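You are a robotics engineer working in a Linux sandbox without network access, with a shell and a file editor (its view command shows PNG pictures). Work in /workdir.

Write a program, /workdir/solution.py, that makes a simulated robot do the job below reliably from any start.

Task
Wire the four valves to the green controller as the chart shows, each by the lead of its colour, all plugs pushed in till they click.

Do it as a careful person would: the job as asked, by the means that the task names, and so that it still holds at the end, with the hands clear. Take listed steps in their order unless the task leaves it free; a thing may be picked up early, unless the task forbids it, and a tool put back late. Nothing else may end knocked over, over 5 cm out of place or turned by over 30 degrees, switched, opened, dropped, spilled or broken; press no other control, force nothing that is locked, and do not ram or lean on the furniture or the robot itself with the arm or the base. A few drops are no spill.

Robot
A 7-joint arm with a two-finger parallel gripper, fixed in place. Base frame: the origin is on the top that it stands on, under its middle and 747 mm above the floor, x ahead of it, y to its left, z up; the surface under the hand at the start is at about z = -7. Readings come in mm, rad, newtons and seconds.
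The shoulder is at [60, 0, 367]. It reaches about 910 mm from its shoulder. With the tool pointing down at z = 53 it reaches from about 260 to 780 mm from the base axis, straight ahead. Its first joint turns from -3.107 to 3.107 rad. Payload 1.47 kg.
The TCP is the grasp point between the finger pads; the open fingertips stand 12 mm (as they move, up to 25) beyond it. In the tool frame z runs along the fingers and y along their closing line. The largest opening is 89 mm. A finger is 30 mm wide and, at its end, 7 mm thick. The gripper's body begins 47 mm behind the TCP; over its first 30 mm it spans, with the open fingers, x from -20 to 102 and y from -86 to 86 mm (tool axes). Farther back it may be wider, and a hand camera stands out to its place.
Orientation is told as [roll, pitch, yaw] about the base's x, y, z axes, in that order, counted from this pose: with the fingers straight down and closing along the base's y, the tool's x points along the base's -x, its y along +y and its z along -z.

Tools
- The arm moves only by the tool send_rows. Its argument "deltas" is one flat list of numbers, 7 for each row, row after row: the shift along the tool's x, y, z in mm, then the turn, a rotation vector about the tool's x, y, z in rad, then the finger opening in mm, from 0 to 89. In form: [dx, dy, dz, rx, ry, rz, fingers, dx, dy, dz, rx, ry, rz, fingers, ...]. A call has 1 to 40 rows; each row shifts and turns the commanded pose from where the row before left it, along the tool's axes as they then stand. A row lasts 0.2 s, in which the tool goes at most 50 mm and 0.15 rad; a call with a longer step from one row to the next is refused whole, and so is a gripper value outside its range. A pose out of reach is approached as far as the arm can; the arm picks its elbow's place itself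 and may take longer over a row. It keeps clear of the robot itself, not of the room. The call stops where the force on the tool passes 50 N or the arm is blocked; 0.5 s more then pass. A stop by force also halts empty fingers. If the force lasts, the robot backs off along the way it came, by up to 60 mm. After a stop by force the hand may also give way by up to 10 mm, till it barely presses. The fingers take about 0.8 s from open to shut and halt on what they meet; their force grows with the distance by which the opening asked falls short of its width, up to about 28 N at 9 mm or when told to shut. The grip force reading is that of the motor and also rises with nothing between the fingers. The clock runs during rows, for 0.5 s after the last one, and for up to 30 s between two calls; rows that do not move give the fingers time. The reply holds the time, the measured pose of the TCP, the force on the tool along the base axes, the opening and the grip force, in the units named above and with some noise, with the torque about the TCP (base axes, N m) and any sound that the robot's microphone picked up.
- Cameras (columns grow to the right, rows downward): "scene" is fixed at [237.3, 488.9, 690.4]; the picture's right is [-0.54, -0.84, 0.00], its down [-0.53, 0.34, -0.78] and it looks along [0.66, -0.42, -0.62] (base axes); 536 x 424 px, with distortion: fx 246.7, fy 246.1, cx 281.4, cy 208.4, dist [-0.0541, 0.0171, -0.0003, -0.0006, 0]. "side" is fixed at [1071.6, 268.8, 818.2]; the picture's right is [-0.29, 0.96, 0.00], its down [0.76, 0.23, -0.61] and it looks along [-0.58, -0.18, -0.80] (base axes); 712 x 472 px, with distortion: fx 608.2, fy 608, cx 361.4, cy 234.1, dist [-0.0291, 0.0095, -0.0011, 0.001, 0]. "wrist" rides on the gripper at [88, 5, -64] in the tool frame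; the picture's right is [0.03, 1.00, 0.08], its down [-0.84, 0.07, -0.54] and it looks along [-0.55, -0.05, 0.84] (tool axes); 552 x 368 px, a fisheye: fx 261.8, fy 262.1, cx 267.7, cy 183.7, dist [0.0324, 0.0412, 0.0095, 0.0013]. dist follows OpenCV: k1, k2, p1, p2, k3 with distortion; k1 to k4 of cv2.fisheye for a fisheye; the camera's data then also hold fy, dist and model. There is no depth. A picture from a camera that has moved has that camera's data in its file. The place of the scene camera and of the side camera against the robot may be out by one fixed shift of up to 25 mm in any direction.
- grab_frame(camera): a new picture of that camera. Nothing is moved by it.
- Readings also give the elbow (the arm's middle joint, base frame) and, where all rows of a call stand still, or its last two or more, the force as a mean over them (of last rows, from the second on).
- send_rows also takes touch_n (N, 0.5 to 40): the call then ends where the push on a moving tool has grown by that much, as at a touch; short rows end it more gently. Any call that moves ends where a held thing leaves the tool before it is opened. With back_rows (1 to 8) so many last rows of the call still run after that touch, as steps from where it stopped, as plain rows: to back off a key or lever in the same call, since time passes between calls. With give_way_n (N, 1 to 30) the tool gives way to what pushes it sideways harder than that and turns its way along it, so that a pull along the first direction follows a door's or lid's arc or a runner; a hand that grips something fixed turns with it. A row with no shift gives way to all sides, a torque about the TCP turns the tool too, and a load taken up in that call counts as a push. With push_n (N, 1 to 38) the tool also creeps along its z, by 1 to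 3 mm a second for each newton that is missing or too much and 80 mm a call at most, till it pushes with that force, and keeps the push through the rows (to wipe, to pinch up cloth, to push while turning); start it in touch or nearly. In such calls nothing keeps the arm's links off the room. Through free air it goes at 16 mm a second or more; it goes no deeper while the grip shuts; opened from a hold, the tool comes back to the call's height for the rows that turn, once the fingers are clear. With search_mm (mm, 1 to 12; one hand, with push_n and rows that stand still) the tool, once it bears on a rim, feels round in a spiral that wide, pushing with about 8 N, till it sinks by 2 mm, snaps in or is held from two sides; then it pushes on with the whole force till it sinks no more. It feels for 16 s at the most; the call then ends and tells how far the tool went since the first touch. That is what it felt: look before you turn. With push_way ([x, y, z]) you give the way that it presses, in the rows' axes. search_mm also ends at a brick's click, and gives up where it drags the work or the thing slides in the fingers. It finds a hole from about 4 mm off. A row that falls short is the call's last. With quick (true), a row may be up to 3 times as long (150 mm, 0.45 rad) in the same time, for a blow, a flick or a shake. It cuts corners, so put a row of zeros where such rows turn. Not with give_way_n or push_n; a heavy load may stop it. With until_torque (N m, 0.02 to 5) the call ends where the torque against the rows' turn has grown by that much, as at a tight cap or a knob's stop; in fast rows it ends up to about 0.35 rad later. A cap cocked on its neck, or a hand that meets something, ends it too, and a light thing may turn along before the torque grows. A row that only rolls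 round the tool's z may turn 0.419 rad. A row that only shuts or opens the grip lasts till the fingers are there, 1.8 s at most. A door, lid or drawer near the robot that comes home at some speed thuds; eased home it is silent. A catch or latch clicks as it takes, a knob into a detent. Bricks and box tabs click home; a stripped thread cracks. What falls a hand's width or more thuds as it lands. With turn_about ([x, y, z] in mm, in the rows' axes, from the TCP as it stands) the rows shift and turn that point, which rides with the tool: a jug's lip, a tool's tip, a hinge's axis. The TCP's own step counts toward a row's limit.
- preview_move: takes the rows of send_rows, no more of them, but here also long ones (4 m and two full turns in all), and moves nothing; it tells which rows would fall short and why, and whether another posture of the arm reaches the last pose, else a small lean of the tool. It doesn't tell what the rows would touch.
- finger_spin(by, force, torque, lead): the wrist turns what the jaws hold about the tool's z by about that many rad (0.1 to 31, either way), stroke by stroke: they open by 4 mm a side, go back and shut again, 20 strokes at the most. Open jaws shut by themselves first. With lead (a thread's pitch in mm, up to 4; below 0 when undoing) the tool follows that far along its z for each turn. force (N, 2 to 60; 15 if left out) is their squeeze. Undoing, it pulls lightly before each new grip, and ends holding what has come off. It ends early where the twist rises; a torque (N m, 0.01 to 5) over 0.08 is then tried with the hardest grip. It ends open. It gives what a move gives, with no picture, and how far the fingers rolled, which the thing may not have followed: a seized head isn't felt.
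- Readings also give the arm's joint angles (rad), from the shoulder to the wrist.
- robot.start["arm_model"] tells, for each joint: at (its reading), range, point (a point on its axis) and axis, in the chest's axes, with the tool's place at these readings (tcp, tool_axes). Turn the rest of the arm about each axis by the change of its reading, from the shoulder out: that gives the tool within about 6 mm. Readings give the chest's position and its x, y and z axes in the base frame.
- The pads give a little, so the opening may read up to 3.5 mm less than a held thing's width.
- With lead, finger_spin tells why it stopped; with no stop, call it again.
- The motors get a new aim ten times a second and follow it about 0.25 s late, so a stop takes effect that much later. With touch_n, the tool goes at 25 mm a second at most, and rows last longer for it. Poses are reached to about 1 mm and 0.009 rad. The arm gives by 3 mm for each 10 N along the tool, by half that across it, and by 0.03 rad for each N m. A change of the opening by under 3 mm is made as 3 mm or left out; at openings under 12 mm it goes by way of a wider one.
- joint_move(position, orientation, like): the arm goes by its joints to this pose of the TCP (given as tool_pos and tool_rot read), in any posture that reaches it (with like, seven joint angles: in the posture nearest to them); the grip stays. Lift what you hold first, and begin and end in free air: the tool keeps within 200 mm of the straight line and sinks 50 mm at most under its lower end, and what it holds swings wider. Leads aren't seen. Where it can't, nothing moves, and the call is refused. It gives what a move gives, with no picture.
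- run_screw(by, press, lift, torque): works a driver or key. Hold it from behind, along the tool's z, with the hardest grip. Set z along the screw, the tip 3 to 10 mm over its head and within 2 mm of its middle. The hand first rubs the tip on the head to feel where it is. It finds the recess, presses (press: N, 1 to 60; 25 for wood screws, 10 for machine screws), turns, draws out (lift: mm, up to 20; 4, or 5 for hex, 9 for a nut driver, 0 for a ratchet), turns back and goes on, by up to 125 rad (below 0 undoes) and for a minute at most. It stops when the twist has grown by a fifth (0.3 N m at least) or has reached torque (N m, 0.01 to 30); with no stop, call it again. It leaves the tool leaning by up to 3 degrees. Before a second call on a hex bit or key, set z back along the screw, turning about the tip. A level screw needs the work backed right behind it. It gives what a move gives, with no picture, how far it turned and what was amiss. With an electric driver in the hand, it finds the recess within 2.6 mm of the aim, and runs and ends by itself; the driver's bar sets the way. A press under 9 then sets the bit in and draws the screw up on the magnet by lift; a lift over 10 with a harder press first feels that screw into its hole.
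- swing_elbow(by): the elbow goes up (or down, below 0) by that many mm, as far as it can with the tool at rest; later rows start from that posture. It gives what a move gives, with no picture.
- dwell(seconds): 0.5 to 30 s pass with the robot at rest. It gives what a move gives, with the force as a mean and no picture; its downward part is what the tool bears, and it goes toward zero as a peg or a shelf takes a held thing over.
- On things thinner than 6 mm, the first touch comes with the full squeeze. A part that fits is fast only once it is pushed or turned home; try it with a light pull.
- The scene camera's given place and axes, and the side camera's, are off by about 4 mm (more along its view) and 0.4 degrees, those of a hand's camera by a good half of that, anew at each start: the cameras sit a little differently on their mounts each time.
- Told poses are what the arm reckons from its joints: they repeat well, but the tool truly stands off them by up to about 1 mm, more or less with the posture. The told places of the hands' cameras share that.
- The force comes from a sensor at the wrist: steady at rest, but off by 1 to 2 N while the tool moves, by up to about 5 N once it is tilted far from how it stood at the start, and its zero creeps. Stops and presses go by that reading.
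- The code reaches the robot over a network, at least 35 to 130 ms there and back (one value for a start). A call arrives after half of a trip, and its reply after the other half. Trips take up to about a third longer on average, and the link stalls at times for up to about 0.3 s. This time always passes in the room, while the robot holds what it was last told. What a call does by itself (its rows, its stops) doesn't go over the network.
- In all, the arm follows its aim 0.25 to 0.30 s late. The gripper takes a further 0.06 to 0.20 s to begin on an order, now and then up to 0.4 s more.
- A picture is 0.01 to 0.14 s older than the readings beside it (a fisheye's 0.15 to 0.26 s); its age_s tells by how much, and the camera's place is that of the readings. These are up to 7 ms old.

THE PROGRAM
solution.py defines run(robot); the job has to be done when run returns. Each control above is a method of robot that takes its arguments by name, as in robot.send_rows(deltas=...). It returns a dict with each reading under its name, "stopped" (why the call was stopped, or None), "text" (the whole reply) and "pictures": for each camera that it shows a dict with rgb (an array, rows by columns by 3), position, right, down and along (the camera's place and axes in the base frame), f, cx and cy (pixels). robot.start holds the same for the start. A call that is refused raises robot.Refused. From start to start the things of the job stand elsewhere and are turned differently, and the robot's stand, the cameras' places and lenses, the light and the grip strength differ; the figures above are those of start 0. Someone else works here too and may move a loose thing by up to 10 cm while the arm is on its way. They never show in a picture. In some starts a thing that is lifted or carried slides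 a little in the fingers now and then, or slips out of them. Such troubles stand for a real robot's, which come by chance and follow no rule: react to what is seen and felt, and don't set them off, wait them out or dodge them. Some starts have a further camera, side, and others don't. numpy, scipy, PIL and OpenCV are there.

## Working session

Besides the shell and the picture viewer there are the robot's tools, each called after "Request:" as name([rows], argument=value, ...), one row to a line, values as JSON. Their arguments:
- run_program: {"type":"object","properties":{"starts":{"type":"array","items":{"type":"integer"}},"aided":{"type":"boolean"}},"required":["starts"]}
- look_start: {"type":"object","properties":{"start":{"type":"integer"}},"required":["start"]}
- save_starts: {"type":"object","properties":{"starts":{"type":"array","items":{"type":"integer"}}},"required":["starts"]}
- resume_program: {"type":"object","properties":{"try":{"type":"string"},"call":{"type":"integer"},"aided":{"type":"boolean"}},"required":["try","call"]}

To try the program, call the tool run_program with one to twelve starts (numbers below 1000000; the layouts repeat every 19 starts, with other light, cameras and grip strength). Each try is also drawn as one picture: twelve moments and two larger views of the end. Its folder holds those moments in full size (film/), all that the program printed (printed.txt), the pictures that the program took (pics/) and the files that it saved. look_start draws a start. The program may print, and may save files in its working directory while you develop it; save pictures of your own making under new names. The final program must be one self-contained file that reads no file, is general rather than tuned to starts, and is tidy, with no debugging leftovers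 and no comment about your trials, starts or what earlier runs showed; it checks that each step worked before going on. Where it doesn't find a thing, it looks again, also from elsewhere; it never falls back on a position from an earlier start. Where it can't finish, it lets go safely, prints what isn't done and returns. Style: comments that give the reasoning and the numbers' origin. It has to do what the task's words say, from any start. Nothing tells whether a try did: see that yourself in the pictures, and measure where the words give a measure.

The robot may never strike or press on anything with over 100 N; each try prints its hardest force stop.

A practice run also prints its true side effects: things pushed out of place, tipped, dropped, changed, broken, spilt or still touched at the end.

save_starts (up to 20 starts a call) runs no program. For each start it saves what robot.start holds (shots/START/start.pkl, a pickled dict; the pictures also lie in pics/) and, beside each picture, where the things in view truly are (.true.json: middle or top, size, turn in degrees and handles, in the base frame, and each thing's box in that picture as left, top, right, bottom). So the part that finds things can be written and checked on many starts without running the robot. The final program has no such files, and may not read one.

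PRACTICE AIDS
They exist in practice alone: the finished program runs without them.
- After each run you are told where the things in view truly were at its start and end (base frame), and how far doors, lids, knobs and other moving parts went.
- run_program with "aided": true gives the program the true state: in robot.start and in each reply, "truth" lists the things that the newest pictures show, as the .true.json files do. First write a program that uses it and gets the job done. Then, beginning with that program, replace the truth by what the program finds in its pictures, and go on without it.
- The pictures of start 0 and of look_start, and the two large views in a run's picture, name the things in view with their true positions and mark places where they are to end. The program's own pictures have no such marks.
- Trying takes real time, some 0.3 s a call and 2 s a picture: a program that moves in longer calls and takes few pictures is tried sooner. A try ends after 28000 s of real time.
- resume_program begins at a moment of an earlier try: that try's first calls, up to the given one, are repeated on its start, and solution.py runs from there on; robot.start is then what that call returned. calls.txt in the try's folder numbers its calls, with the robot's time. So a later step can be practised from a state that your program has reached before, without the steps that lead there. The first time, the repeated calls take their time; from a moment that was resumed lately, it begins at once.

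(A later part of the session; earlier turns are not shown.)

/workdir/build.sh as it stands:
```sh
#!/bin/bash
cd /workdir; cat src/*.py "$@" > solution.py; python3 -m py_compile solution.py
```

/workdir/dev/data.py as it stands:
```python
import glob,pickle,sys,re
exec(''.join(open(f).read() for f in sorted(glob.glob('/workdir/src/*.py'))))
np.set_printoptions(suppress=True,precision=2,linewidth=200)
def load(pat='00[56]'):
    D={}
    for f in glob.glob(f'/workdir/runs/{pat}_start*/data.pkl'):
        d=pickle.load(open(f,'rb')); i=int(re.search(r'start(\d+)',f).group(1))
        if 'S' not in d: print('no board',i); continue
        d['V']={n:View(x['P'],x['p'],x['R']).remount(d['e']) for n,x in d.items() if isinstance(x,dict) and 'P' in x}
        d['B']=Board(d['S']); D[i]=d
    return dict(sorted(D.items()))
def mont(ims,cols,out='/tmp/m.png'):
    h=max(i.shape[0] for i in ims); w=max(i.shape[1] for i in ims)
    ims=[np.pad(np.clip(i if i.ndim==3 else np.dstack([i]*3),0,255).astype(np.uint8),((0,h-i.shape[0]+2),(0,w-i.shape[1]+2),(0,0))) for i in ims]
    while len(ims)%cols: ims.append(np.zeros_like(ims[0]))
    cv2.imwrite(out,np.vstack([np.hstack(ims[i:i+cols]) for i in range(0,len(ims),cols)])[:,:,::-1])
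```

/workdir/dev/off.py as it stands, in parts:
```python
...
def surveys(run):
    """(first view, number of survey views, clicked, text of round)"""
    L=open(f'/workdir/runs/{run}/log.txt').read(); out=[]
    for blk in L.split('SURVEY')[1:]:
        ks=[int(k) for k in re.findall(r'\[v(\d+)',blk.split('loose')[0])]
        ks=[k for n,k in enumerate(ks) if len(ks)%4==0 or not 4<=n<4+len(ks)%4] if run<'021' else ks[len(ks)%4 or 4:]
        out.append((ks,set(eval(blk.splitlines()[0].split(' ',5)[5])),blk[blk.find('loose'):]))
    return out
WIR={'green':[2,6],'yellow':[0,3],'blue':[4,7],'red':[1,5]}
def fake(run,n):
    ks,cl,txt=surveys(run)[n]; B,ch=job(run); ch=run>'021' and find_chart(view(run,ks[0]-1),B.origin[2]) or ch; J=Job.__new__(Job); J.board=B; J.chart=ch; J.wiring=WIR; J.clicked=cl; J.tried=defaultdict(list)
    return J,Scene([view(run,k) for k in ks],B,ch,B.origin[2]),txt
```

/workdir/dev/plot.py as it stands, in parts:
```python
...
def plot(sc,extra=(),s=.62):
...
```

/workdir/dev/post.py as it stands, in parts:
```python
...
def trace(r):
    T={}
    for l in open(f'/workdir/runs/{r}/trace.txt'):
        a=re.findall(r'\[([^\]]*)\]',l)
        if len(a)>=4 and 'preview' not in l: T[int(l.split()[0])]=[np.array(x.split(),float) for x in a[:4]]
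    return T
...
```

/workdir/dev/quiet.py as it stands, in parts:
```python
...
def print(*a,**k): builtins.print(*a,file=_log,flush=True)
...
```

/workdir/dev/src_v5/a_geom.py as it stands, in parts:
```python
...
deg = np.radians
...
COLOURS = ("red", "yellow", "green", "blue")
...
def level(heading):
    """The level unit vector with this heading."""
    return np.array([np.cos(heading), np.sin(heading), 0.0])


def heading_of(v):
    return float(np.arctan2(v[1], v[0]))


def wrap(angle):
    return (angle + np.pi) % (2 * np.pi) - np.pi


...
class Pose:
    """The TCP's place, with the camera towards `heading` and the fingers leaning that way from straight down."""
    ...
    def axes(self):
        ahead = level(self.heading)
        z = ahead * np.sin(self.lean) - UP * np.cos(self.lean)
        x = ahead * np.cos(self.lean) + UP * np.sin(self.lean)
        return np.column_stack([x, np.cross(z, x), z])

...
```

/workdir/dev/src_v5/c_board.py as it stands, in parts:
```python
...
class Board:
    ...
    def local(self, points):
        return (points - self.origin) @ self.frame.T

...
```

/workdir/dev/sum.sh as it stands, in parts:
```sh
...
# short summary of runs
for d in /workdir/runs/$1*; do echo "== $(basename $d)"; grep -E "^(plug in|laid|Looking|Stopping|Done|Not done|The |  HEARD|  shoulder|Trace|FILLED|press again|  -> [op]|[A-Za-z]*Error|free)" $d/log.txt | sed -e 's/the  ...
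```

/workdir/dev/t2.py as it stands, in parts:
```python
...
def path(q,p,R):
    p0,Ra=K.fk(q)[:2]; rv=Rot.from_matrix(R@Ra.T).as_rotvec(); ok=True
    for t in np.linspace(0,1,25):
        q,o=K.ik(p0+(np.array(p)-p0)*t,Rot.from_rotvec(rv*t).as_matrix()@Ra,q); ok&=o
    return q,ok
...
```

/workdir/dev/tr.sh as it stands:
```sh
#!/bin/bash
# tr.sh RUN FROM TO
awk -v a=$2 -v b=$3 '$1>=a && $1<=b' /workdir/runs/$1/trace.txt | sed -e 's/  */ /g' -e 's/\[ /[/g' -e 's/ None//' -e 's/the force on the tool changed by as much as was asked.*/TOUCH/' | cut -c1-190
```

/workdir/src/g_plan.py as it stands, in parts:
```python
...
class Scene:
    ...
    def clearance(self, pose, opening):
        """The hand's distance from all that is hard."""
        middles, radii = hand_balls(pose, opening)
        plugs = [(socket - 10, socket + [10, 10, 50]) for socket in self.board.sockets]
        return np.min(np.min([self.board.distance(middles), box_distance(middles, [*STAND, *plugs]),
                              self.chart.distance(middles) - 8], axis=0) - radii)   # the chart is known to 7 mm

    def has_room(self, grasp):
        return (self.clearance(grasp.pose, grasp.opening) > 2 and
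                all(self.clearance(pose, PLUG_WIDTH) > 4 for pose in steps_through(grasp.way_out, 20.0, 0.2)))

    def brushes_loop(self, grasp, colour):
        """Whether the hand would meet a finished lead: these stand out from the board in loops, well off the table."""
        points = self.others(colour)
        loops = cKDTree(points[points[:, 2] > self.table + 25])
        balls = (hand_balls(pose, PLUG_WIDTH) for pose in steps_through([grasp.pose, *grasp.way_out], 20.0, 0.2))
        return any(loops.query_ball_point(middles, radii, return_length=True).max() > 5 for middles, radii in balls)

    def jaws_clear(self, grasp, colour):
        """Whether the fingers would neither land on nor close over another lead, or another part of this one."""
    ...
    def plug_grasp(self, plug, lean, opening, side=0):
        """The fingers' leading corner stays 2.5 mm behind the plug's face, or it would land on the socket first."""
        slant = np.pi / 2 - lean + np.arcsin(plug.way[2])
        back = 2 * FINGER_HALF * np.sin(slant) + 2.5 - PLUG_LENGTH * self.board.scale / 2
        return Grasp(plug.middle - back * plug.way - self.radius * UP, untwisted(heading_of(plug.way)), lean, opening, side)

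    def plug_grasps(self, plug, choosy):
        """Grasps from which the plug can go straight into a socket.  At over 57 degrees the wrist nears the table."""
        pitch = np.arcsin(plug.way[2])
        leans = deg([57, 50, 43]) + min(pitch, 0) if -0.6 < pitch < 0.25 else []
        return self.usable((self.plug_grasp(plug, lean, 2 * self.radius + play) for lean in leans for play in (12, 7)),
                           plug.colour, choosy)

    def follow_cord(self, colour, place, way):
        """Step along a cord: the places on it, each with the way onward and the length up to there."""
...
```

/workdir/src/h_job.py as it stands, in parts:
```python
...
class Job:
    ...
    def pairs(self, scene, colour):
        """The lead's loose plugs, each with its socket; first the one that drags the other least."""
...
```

```bash
cd /workdir && sed -n '/plug in blue 4/,/did not click/p' runs/021_start49/log.txt | sed -n '1,/did not click/p' | grep -v "^    \[v[0-9]* call [0-9]*\]$" | sed -e 's/  */ /g' -e 's/\[ /[/g' | cut -c1-150 | awk '!/push/ || (++n%3==0)' | head -70
```

```text
plug in blue 4 [298. -127. 5.] [304. -126. -2.] [188. 57.] 26 -1
 approach [304. -126. -2.] [188. 57.] 26 -1
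 closed [305. -127. -2.] [189. 57.] 26 -1 0.2 13.5
 in hand [-0.29 0. -0.44] 13.5 centre [-3.92 0. 31.09]
 in hand [-0.57 0. -0.86] 13.5 centre [-4.48 0. 30.23]
 push [0.23 0.31 7.48] [-1.12 -0.42 5.58] 13.5 
 push [0.23 0.21 5.88] [-1.7 -0.7 11.57] 13.5 
 push [0.83 0.51 4.78] [-1.98 -1.17 18.01] 13.5 
 push [0.83 2.11 2.28] [-1.21 -0.14 20.96] 13.5 
 push [0.13 2.31 -1.22] [-0.88 0.03 22.44] 13.5 
 -> part way
free: caught False call 714
 push [0.34 0.55 8.77] [-0.18 -0.2 0.24] 14.1 
 push [-0.16 -1.05 3.47] [-0.01 -0.1 0.36] 14.1 
 push [0.04 -0.85 3.27] [-2.11 -1.28 9.5 ] 13.5 
 -> on the rim
 push [-0.15 -0.21 6.6 ] [-0.07 0.2 -0.02] 13.5 
 push [-0.15 -0.71 3. ] [0.01 0.25 0.11] 13.5 
 push [0.45 -0.61 1.4 ] [-0.97 -1.97 7.43] 13.5 
 push [0.55 -0.51 -0.7 ] [-3.09 -1.61 13.95] 13.5 
 push [0.45 -0.41 -1.6 ] [-2.3 -2.12 19.89] 13.5 
 -> part way
free: caught False call 749
Looking again: the hand did not get through (None).
SURVEY call 753 t 1324.9 [0, 1, 2, 3, 5, 6]
 loose {'r': [], 'y': [], 'g': [], 'b': [(829, -228, 5, -14)]}
FILLED [1. 1. 1. 1. 0.89 1. 1. 0. ]
press again 4
 shoulder
 push [-0.54 0.09 7.61] [0.33 -0.34 -0.02] 6.0 
 push [-0.44 -0.71 3.41] [-0.24 0.06 0.03] 6.0 
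 push [-0.34 0.29 -0.99] [0.3 0.01 0.13] 6.0 
 -> part way
 shoulder
 push [0.26 0.49 7.91] [-0.03 -0.39 -0.03] 6.0 
 push [-0.74 -0.31 3.91] [-0.12 -0.04 0.19] 6.0 
 push [-0.64 0.09 -0.49] [-0.03 -0.25 0.09] 6.0 
 -> part way
Looking again: the plug did not click.
```

```bash
cd /workdir && sed -n '/plug in blue 4/,/did not click/p' runs/021_start49/log.txt | sed -n '1,/did not click/p' | grep -o "v[0-9]* call [0-9]*" | tr '\n' ' '; echo; dev/tr.sh 021_start49 690 716 | sed 's/q \[[^]]*\]//' ; dev/tr.sh 021_start49 749 753
```

```text
v131 call 675 v132 call 684 v133 call 690 v134 call 758 v135 call 761 v136 call 764 v137 call 767 v138 call 770 v139 call 774 v140 call 777 v141 call 780 v142 call 783 v143 call 789 v144 call 792 v145 call 795 v146 call 798 
691 1241.1 [529.9 121.7 101.8] [84. -34.] F [0.28 0.13 0.35] w 13.5  
692 1242.8 [529.2 121.7 96.8] [84. -33.] F [-0.35 -0.01 0.74] w 13.5  
693 1244.0 [529.6 121.8 95.6] [84. -33.] F [-0.12 0.08 1.96] w 13.5  
694 1245.2 [529.7 121.6 94.7] [84. -34.] F [-0.71 -0.24 3.99] w 13.5  
695 1246.5 [529.5 122.1 94.1] [84. -34.] F [-1.47 -0.43 6.32] w 13.5  
696 1247.7 [529.4 122.1 94.1] [84. -34.] F [-0.82 -0.18 7.4 ] w 13.5  
697 1249.0 [529.6 122. 93.5] [84. -34.] F [-1.79 -0.35 10.99] w 13.5  
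698 1250.2 [529.5 122. 92.5] [84. -34.] F [-2.05 -0.71 12.31] w 13.5  
699 1251.4 [529.6 122.1 92.4] [84. -34.] F [-2.53 -0.97 14.04] w 13.5  
700 1252.7 [529.7 122.2 92. ] [84. -34.] F [-2.05 -0.86 16.69] w 13.5  
701 1253.9 [530.1 122.3 91.4] [84. -34.] F [-2.33 -1.18 18.75] w 13.5  
702 1255.2 [530.1 122.9 90.9] [84. -34.] F [-1.39 -1.09 20.57] w 13.5  
703 1256.4 [530.5 123.6 90.4] [84. -34.] F [-2.18 -0.56 22.41] w 13.5  
704 1257.6 [530.1 123.9 88.9] [84. -34.] F [-1.56 -0.15 21.7 ] w 13.5  
705 1258.8 [529.8 123.7 87.6] [85. -34.] F [-2.31 0.45 21.64] w 13.5  
706 1260.1 [530. 123.8 86.1] [85. -34.] F [-2.62 0.36 22.65] w 13.5  
707 1261.3 [529.4 124.1 85.4] [84. -34.] F [-1.23 0.02 23.18] w 13.5  
708 1262.5 [529.7 123.8 84.8] [84. -34.] F [-3.32 -1.28 26.79] w 13.5  
709 1263.8 [529.8 123.7 84.7] [84. -34.] F [-2.99 -1.4 29.63] w 13.5  
710 1265.0 [529.3 123.7 85. ] [84. -33.] F [6.45 2.68 5.67] w 13.5  
711 1266.2 [529.4 123.6 85.1] [84. -33.] F [5.45 3.24 2.25] w 13.5  
712 1267.5 [529.5 123.6 85. ] [84. -33.] F [3.79 2.73 2.76] w 13.5  
713 1268.7 [529.2 123.5 85.1] [84. -33.] F [7.27 3.09 1.3 ] w 13.5  
714 1270.0 [529.3 123.5 85.1] [84. -33.] F [6.11 2.52 1.72] w 13.5  
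715 1271.8 [526. 119.3 99. ] [84. -34.] F [0.07 0.08 0.42] w 14.1  
716 1273.0 [529.6 123.1 100. ] [84. -39.] F [0.02 0.14 0.67] w 14.1  
749 1315.3 [529.4 119.9 84.7] [85. -27.] F [4.27 0.8 2.27] w 13.5 q [-0.22 0.78 0.72 1.89 -1.01 1.18 -0.39] 
750 1317.2 [527.1 118.8 93.3] [84. -27.] F [9.58 1.8 -18.7 ] w 14.1 q [-0.24 0.76 0.73 1.91 -0.98 1.18 -0.41] 
751 1318.5 [527.4 121. 108. ] [84. -29.] F [0.4 0.2 2. ] w 2.1 q [-0.2 0.74 0.73 1.88 -0.96 1.24 -0.42] stopped in row 1: TOUCH
752 1320.1 [526.6 120.1 106.8] [84. -29.] F [0.07 -0.07 1.31] w 15.9 q [-0.2 0.74 0.73 1.88 -0.96 1.24 -0.41] 
753 1324.9 [527.1 119.8 200.7] [84. -0.] F [0.02 -0.48 0.49] w 15.9 q [-0.79 0.46 1.1 2.13 -0.54 0.87 -0.83] 
```

```bash
cd /workdir && for a in "015_start25 88" "021_start41 434" "021_start46 124"; do set -- $a; dev/tr.sh $1 $(($2-12)) $2 | sed 's/q \[[^]]*\]//'; echo; done
```

```text
76 126.5 [573.1 108.8 89.1] [83. -40.] F [-3.48 -0.6 19.76] w 14.0  
77 127.8 [573. 109.1 88.8] [83. -40.] F [-2.62 -0.54 21.41] w 14.0  
78 129.0 [572.7 109.5 87.3] [83. -40.] F [-2.12 -0.14 22.1 ] w 13.6  
79 130.3 [572.8 109.4 86.4] [83. -40.] F [-3.09 0.3 22.41] w 13.6  
80 131.5 [572.5 109.5 85.7] [83. -40.] F [-2.57 -0.35 23.66] w 13.6  
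81 132.7 [572.7 109.6 84.7] [83. -41.] F [-3.19 -0.44 25.44] w 13.6  
82 134.0 [572.6 109.6 84.2] [83. -40.] F [-3.03 0.1 26.84] w 13.6  
83 135.2 [572.6 109.6 83.4] [83. -41.] F [-3.61 0.16 28.55] w 13.6  
84 136.4 [571.7 109.5 83.8] [84. -40.] F [6.19 0.47 7.04] w 13.6  
85 137.7 [571.8 109.4 83.8] [84. -40.] F [5.06 1.38 3.84] w 13.6  
86 138.9 [572. 109.4 83.8] [83. -39.] F [2.53 1.36 4.74] w 13.6  
87 140.1 [571.5 109.3 83.9] [84. -39.] F [8.64 0.92 2.37] w 13.6  
88 141.4 [571.6 109.3 83.9] [84. -39.] F [6.7 0.84 3.08] w 13.6  

422 765.4 [317.1 178.6 112.6] [96. -33.] F [-0.32 -2.32 13.01] w 13.7  
423 766.6 [317.2 178.6 112.1] [96. -33.] F [-1.86 -1.65 16.43] w 13.7  
424 767.8 [317. 178.8 111.5] [96. -33.] F [-1.1 -1.64 18.75] w 13.7  
425 769.0 [317.1 179.2 111. ] [96. -33.] F [-1.3 -1.6 21.22] w 13.7  
426 770.2 [317.1 179.6 110. ] [96. -33.] F [-0.17 -1.48 22.04] w 13.7  
427 771.4 [317.2 179.6 109. ] [96. -33.] F [-0.26 -1.73 22.13] w 13.7  
428 772.6 [317.1 180. 108.2] [96. -33.] F [-0.43 -1.92 22.94] w 13.7  
429 773.8 [316.7 180. 107. ] [96. -33.] F [0.52 -1.68 24.14] w 13.7  
430 775.0 [316.8 179.7 105.6] [96. -33.] F [-0.28 -0.51 25.25] w 13.7  
431 776.2 [316.6 179.2 106.2] [97. -32.] F [3.95 2.72 0.62] w 13.7  
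432 777.4 [316.8 179.2 106.1] [96. -32.] F [1.01 2.6 0.94] w 13.7  
433 778.6 [316.4 179.1 106.2] [96. -32.] F [6.55 2.59 -1.24] w 13.7  
434 779.8 [316.6 179.2 106.1] [96. -32.] F [4.26 1.83 0.03] w 13.7  

112 195.8 [480. 148.4 93.7] [86. -34.] F [-1.87 -1.63 17.23] w 13.9  
113 197.1 [479.9 149.2 92.7] [86. -34.] F [-2.49 -1.18 20.1 ] w 14.3  
114 198.3 [479.7 149.8 92. ] [86. -34.] F [-2.69 -0.45 21.15] w 13.9  
115 199.7 [479.6 150.1 91.4] [86. -34.] F [-2.64 -0.13 22.7 ] w 13.9  
116 200.9 [479.5 150.1 89.7] [86. -34.] F [-2.88 -0.41 24.17] w 13.9  
117 202.1 [479.6 150.1 88.9] [86. -34.] F [-3.28 -0.55 25.08] w 13.9  
118 203.3 [479.3 150.1 88.6] [86. -34.] F [-2.07 -0.26 25.72] w 13.9  
119 204.6 [479.2 150.1 87.9] [86. -33.] F [-2.19 -0.74 27.67] w 13.9  
120 205.8 [478.8 149.7 88.2] [87. -33.] F [6. 1.74 3.64] w 13.9  
121 207.0 [478.9 149.7 88.2] [87. -33.] F [5.25 1.8 1.28] w 13.9  
122 208.2 [479.1 149.8 88.1] [87. -33.] F [3.14 1.66 2.56] w 13.9  
123 209.5 [478.5 149.6 88.1] [87. -32.] F [8.27 1.68 -0.4 ] w 13.9  
124 210.7 [478.7 149.6 88.1] [87. -33.] F [5.49 2.03 0.84] w 13.9  
```

```bash
cd /workdir && ./build.sh && sed -n '/did not click/,$p' runs/021_start49/log.txt | grep -E "loose|closed|laid|plug in|FILLED|lay\?" | sed -e "s/'[ryg]': \[\], //g" -e 's/  */ /g' -e 's/FILLED.*/F/' | tr '\n' ' ' | sed 's/loose/\n/g' | cut -c1-200; cd dev; python3 -c "
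from off import *
print([(i,s[0][0]) for i,s in enumerate(surveys('021_start49'))])"
```

```text
 
 {'b': [(505, 87, 62, 50), (828, -234, 5, -16)]} lay? blue 18 False  closed [ 781. -218. -2.] [-19. 25.] 16 -1 0.4 2.7 laid out [ 698. -137. 5.]  
 {'b': [(697, -123, 5, 35), (508, 88, 61, 57)]} lay? blue 18 False  closed [ 656. -151. -2.] [34. 0.] 16 1 0.4 3.3 laid out [ 742. -101. 5.]  
 {'b': [(507, 88, 61, 57), (744, -92, 5, 37)]} lay? blue 18 False  closed [ 706. -121. -2.] [33. 0.] 16 1 0.6 3.6 laid out [ 740. -121. 5.]  
 {'b': [(507, 87, 61, 56), (743, -114, 5, 32)]} lay? blue 18 False  closed [ 700. -140. -2.] [30. 0.] 16 1 0.2 3.6 laid out [ 658. -133. 5.]  
 {'b': [(658, -122, 5, 34)]} F lay? blue 18 False  closed [ 618. -150. -2.] [34. 0.] 16 1 0.2 3.3 laid out [622. -89. 5.]  
 {'b': [(623, -76, 5, 47)]} F lay? blue 18 False  closed [ 589. -112. -2.] [46. 0.] 16 1 0.1 3.3 laid out [ 618. -129. 5.]  
 {'b': [(619, -121, 5, 39), (513, 87, 56, 50)]} lay? blue 18 False  closed [ 580. -152. -2.] [36. 0.] 16 1 0.2 3.3 laid out [ 614. -168. 5.]  
 {'b': [(613, -169, 5, 22), (513, 87, 55, 51)]} lay? blue 18 False  closed [ 568. -187. -2.] [18. 0.] 16 -1 0.3 3.3 laid out [ 696. -157. 5.]  
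 {'b': [(699, -159, 5, 14)]} F lay? blue 19 False  closed [ 665. -167. -2.] [13. 0.] 16 1 0.1 3.3 laid out [662. -93. 5.]  
 {'b': [(659, -77, 5, 41)]} F lay? blue 18 False  closed [ 621. -108. -2.] [40. 0.] 16 1 -0.1 3.6 laid out [664. -73. 5.]  
 {'b': [(662, -54, 5, 47)]} F lay? blue 18 False  closed [628. -90. -2.] [46. 0.] 16 1 0.1 3.6 laid out [381. -85. 5.]  
 {'b': [(381, -78, 5, 167), (476, 57, 46, 22)]} lay? blue 18 False  closed [429. -87. -2.] [169. 0.] 16 -1 -0.3 3.3 laid out [ 256. -133. 5.]  
 {'b': [(406, 7, 6, 122), (274, -90, 6, 53)]} plug in blue 4 [274. -90. 6.] [268. -97. -2.] [53. 57.] 26 1  closed [269. -95. -2.] [52. 57.] 26 1 -0.7 13.5  
 {'b': [(413, 9, 8, 96)]} lay? blue 5 True  closed [439. -46. -2.] [139. 50.] 16 -1 0.1 2.7 laid out [383. -65. 5.]  
 {'b': []} F lay? None 0 False  
 {'b': []} F lay? None 0 False  
 {'b': []} F lay? None 0 False  
 {'b': []} F lay? blue 24 False  closed [613. -37. 9.] [208. 0.] 26 -1 -2.5 2.7 laid out [432. -29. 5.]  
 {'b': [(454, -25, 5, 122)]} lay? blue 18 False  closed [483. -65. -2.] [138. 25.] 16 -1 0.3 2.7 laid out [304. -57. 5.]  
 {'b': [(309, -41, 5, 144)]} plug in blue 7 [309. -41. 5.] [315. -45. -2.] [144. 57.] 26 -1  closed [315. -46. -2.] [144. 57.] 26 -1 -0.1 13.5 F 
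[(0, 11), (1, 21), (2, 31), (3, 41), (4, 53), (5, 65), (6, 77), (7, 89), (8, 101), (9, 113), (10, 123), (11, 135), (12, 148), (13, 158), (14, 164), (15, 170), (16, 176), (17, 190), (18, 204), (19, 210), (20, 216), (21, 230), (22, 244), (23, 258), (24, 264), (25, 272), (26, 278), (27, 291), (28, 304), (29, 317), (30, 331), (31, 337)]
```

```bash
cd /workdir/dev && nproc && cat > lays.py <<'EOF'
from off import *
from multiprocessing import Pool
def one(run):
    out=[]; L=open(f'/workdir/runs/{run}/log.txt').read().split('SURVEY')[1:]; S=surveys(run)
    tr={}
    for l in open(f'/workdir/runs/{run}/trace.txt'):
        m=re.match(r'(\d+) \S+ \[([^\]]*)\] \[([^\]]*)\] F \[[^\]]*\] w (\S+)',l)
        if m: tr[int(m[1])]=(np.array(m[2].split(),float),np.array(m[3].split(),float),float(m[4]))
    for n in range(len(L)-1):
        t=L[n]
        if 'laid out' not in t or 'thud' in t or 'thud' in L[n+1].split('loose')[0]: continue
        col=re.findall(r'lay\? (\w+)',t)[-1]
        if col not in COLOURS: continue
        a,b=int(t.split()[1]),int(L[n+1].split()[1]); held=[k for k in range(a,b) if k in tr and 1<tr[k][2]<6]
        if not held: continue
        try: J,sc,txt=fake(run,n)
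        except Exception as e: continue
        hold=np.array(re.search(r'closed \[([^\]]*)\]',t)[1].split(),float)
        def tip(k):
            p=Pose(tr[k][0],*deg(tr[k][1])); return p.place+23*p.axes[:,2]
        best=None
        for p in sc.loose[col]:
            st=[(p.middle,0.)]+[(pl,21+ln) for pl,w,ln in sc.follow_cord(col,p.middle-21*p.way,-p.way)]
            d=[np.linalg.norm((q-hold)[:2]) for q,_ in st]; i=int(np.argmin(d))
            if d[i]<10 and (best is None or st[i][1]<best[0]): best=(st[i][1],p,st)
        if not best: continue
        ln,p,st=best; after=eval(re.search(r'loose (\{.*\})',L[n+1])[1])[col[0]]; end=tip(held[-1])
        oth=[q.middle for q in sc.loose[col] if q is not p]; seated=[J.board.sockets[i] for i in WIR[col] if i in J.clicked]
        c=[x for x in after if np.linalg.norm(np.array(x[:2])-end[:2])<ln+60]
        if len(c)!=1: continue
        out.append(dict(run=run,n=n,col=col,ln=ln,mid=p.middle,way=p.way,pts=np.array([q for q,_ in st]),s=np.array([s for _,s in st]),hold=tip(held[0]),end=end,turn=deg(tr[held[-1]][1][0]-tr[held[0]][1][0]),
            amid=np.array(c[0][:3],float),ah=deg(c[0][3]),other=oth,seated=seated,nxt=('plug in '+col) in L[n+1]))
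    return out
if __name__=='__main__':
    runs=sorted(os.path.basename(d) for d in glob.glob('/workdir/runs/0*') if re.match(sys.argv[1],os.path.basename(d)) and int(d.split('start')[1])%19!=4)
    with Pool(4) as P: D=sum(P.map(one,runs,1),[])
    pickle.dump(D,open('/workdir/dev/lays.pkl','wb')); print(len(D))
EOF
sed -i '1a import os' lays.py; time OMP_NUM_THREADS=1 python3 lays.py '01[345]|021'
```

```text
2multiprocessing.pool.RemoteTraceback: 
"""
Traceback (most recent call last):
  File "/workdir/dev/lays.py", line 28, in one
    ln,p,st=best; after=eval(re.search(r'loose (\{.*\})',L[n+1])[1])[col[0]]; end=tip(held[-1])
                             ~~~~~~~~~~~~~~~~~~~~~~~~~~~~~~~~~~~^^^
TypeError: 'NoneType' object is not subscriptable
"""

The above exception was the direct cause of the following exception:

Traceback (most recent call last):
  File "/workdir/dev/lays.py", line 37, in <module>
    with Pool(4) as P: D=sum(P.map(one,runs,1),[])
                             ~~~~~^^^^^^^^^^^^
TypeError: 'NoneType' object is not subscriptable

real	1m59.662s
user	3m33.984s
sys	0m3.045s
```

```bash
cd /workdir/dev && sed -i "s/if 'laid out' not in t or/if 'laid out' not in t or 'loose' not in L[n+1] or/; s/Pool(4)/Pool(2)/" lays.py; time OMP_NUM_THREADS=1 python3 lays.py '01[345]|021'; cat > layfit.py <<'EOF'
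from off import *
D=pickle.load(open('lays.pkl','rb'))
def at(d,s): return np.array([np.interp(s,d['s'],d['pts'][:,k]) for k in range(3)])
def rep(n,e):
    e=np.degrees(np.abs(wrap(np.array(e)))); print(n,len(e),'mean %.0f med %.0f p80 %.0f p90 %.0f'%(e.mean(),*np.percentile(e,[50,80,90])))
if __name__=='__main__':
  print('followed by plug-in',np.mean([d['nxt'] for d in D]),'traced len',np.percentile([d['s'][-1] for d in D],[10,25,50]),'hold len',np.percentile([d['ln'] for d in D],[10,50,90]))
  for name,E in (('loose',[d for d in D if not d['seated']]),('seated',[d for d in D if d['seated']])):
    print(name)
    rep('rigid',[heading_of(d['way'])+d['turn']-d['ah'] for d in E])
    rep('none',[heading_of(d['way'])-d['ah'] for d in E])
    for s in (150,200,250,300,400):
        ch=np.array([wrap(heading_of(d['end']-at(d,s))-heading_of(d['hold']-at(d,s))) for d in E]); y=np.array([wrap(d['ah']-heading_of(d['way'])) for d in E]); t=np.array([d['turn'] for d in E])
        b=np.array([wrap(heading_of(d['hold']-at(d,s))-heading_of(d['way'])) for d in E])
        f=least_squares(lambda k:wrap(k[0]*ch+k[1]*t+k[2]*b-y),[1,.3,0],loss='soft_l1',f_scale=.15); rep(f'{s} {f.x.round(2)}',f.fun)
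EOF
python3 layfit.py
```

```text
161
followed by plug-in 0.45962732919254656 traced len [392.98 423.94 490.39] hold len [ 37.1   50.39 137.4 ]
loose
rigid 67 mean 25 med 13 p80 46 p90 63
none 67 mean 30 med 24 p80 49 p90 64
150 [0.1  0.36 0.36] 67 mean 25 med 18 p80 35 p90 57
200 [0.17 0.15 0.64] 67 mean 26 med 17 p80 42 p90 62
250 [ 0.26 -0.09  0.85] 67 mean 26 med 16 p80 46 p90 67
300 [0.24 0.81 0.12] 67 mean 25 med 15 p80 40 p90 66
400 [ 0.45  1.12 -0.36] 67 mean 24 med 19 p80 31 p90 50
seated
rigid 94 mean 18 med 9 p80 27 p90 43
none 94 mean 28 med 18 p80 47 p90 65
150 [ 0.02  0.82 -0.03] 94 mean 17 med 9 p80 23 p90 35
200 [-0.02  0.83 -0.02] 94 mean 17 med 10 p80 24 p90 36
250 [ 0.01  0.85 -0.05] 94 mean 17 med 9 p80 24 p90 39
300 [ 0.02  0.86 -0.05] 94 mean 17 med 9 p80 24 p90 39
400 [ 0.07  0.85 -0.05] 94 mean 17 med 9 p80 24 p90 38
real	2m1.147s
user	3m24.374s
sys	0m3.067s
```

```bash
cd /workdir/dev && python3 - <<'EOF'
from layfit import *
im=np.zeros((420,1260,3),np.uint8)
import collections
for d in D:
    t=np.degrees(d['turn']); y=np.degrees(wrap(d['ah']-heading_of(d['way'])-d['turn']))+t
    mv=(d['end']-d['hold'])@level(heading_of(d['way'])+d['turn']); c=(0,255,0) if d['nxt'] else (255,80,80)
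    cv2.circle(im,(int(210+t*1.3),int(210-y*1.3)),3,c,-1 if d['ln']<=110 else 1)
    cv2.circle(im,(int(630+mv*.9),int(400-abs(y-t)*3)),3,c,-1 if d['ln']<=110 else 1)
    w=level(heading_of(d['way'])+d['turn']); a=np.degrees(wrap(heading_of(d['end']-at(d,250))-heading_of(w)))
    cv2.circle(im,(int(1050+a*1.1),int(210-(y-t)*1.5)),3,c,-1 if d['ln']<=110 else 1)
for x in (210,630,1050): cv2.line(im,(x,0),(x,420),(90,90,90))
cv2.line(im,(0,210),(420,210),(90,90,90)); cv2.line(im,(840,210),(1260,210),(90,90,90)); cv2.line(im,(0,420),(420,0),(90,90,90))
mont([im],1)
e=np.array([abs(np.degrees(wrap(d['ah']-heading_of(d['way'])-d['turn']))) for d in D]); n=np.array([d['nxt'] for d in D])
for lo,hi in ((0,10),(10,20),(20,40),(40,181)): m=(e>=lo)&(e<hi); print(lo,m.sum(),n[m].mean().round(2))
print([(d['run'][1:3]+'_'+d['run'][9:],d['n']) for d,x in zip(D,e) if x<15 and not d['nxt'] and d['run']>'015'])
print([(d['run'][1:3]+'_'+d['run'][9:],d['n']) for d,x in zip(D,e) if x>=15 and not d['nxt'] and d['run']>'015'])
EOF
```

```text
0 76 0.64
10 26 0.35
20 29 0.34
40 30 0.2
[('15_24', 17), ('15_28', 0), ('15_28', 8), ('15_28', 9), ('15_28', 10), ('15_28', 12), ('15_28', 13), ('15_28', 15), ('15_28', 18), ('15_32', 4), ('15_32', 5), ('15_32', 10), ('15_32', 11), ('21_49', 0), ('21_49', 1), ('21_49', 22)]
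[('15_24', 5), ('15_24', 6), ('15_24', 10), ('15_24', 11), ('15_24', 12), ('15_28', 7), ('15_28', 16), ('15_32', 8), ('15_32', 9), ('15_32', 14), ('15_32', 15), ('21_49', 12), ('21_49', 13), ('21_49', 14), ('21_49', 15), ('21_49', 16), ('21_49', 17), ('21_49', 18), ('21_49', 19), ('21_49', 20), ('21_49', 21)]
```

View /tmp/m.png

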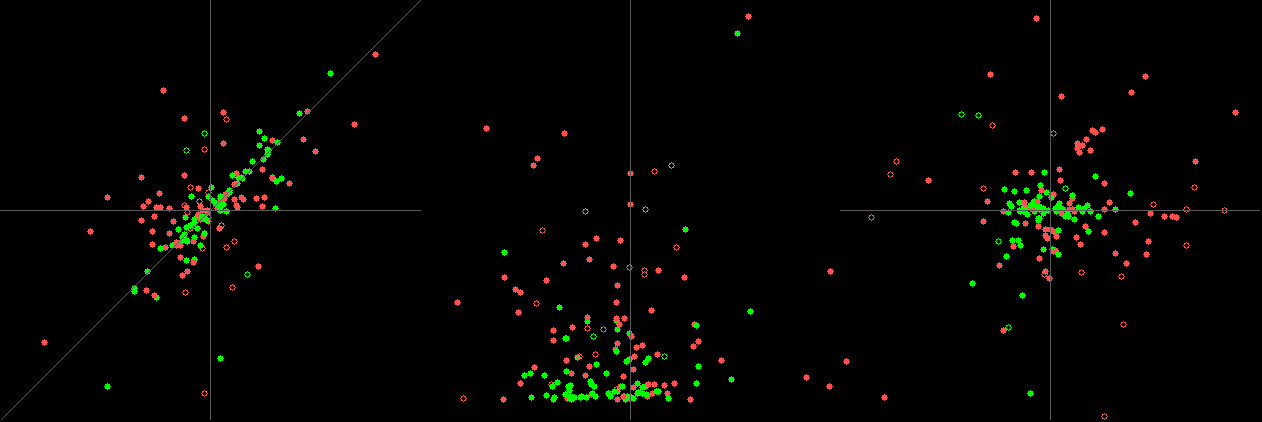

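```bash
cd /workdir/dev && cat > why.py <<'EOF'
from layfit import *
from plot import plot
ims=[]
for d in D:
    e=abs(np.degrees(wrap(d['ah']-heading_of(d['way'])-d['turn'])))
    if e<15 and not d['nxt'] and d['run']>'015':
        J,sc,txt=fake(d['run'],d['n']+1); c=d['col']
        if not sc.loose[c]: continue
        p=min(sc.loose[c],key=lambda p:np.linalg.norm(p.middle-d['amid']))
        pitch=np.arcsin(p.way[2]); g=sc.plug_grasp(p,deg(50)+min(pitch,0),21,1); g2=replace(g,side=-1)
        first=J.pairs(sc,c)[0][0] is p
        print(d['run'],d['n']+1,c,J.board.local(p.middle).round(),round(np.degrees(d['ah'])),'pitch',round(np.degrees(pitch)),'first',first,'jaws',sc.jaws_clear(g,c),'room',round(sc.clearance(g.pose,21)),sc.has_room(g),sc.has_room(g2),'loop',sc.brushes_loop(g,c),sc.brushes_loop(g2,c),len(list(sc.plug_grasps(p,False))),re.findall(r'(?:lay\?|plug in) (\w+)',txt))
        im=plot(sc,[p.middle],.45)[:190]; cv2.putText(im,f"{d['run'][9:]}:{d['n']+1}",(3,12),0,.4,(255,255,255)); ims.append(im)
mont(ims,4)
EOF
python3 why.py | sed 's/True/T/g; s/False/F/g'
```

```text
015_start24 18 green [ 160. -190.   10.] -1 pitch -14 first T jaws T room 55 T T loop F F 6 ['blue']
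015_start28 1 yellow [-191. -165.    7.] -174 pitch 0 first F jaws T room 28 T T loop F F 6 ['yellow', 'yellow']
015_start28 9 red [ 202. -193.    7.] 17 pitch 0 first T jaws F room 5 F T loop F F 0 ['red']
015_start28 10 red [ 250. -175.    7.] 13 pitch 0 first T jaws F room 37 T T loop F F 0 ['red']
015_start28 11 red [ 129. -218.    7.] 12 pitch 0 first T jaws T room -4 F F loop F F 2 ['green']
015_start28 13 red [  64. -212.    7.] -5 pitch 0 first T jaws F room 32 T T loop F F 0 ['red']
015_start28 14 red [ 133. -165.    7.] 7 pitch 0 first T jaws F room 28 T T loop F F 0 ['red']
015_start28 16 red [ 171. -219.    7.] 11 pitch 0 first T jaws T room 1 F F loop F F 2 ['green', 'green', 'blue']
015_start28 19 red [ 134. -239.    7.] 20 pitch 0 first T jaws T room -51 F F loop F F 0 ['red']
015_start32 5 yellow [-112. -199.    7.] 177 pitch 0 first T jaws F room 43 T T loop F F 0 ['yellow']
015_start32 6 yellow [  74. -194.    7.] 170 pitch 0 first T jaws T room 56 T T loop F F 6 ['green']
015_start32 11 yellow [ 252. -206.    7.] -3 pitch 0 first T jaws T room 52 T T loop F F 6 ['green']
015_start32 12 green [ 250. -182.    7.] -11 pitch 0 first T jaws F room 31 T T loop F F 0 ['green']
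021_start49 1 green [ 250. -210.    7.] -19 pitch 0 first F jaws T room 48 T T loop F F 6 ['green']
021_start49 2 green [-159. -245.    7.] 175 pitch 0 first F jaws T room 40 T T loop F F 6 ['green']
021_start49 23 blue [-111. -194.    7.] 167 pitch 0 first T jaws F room 55 T T loop T F 0 ['blue']
```

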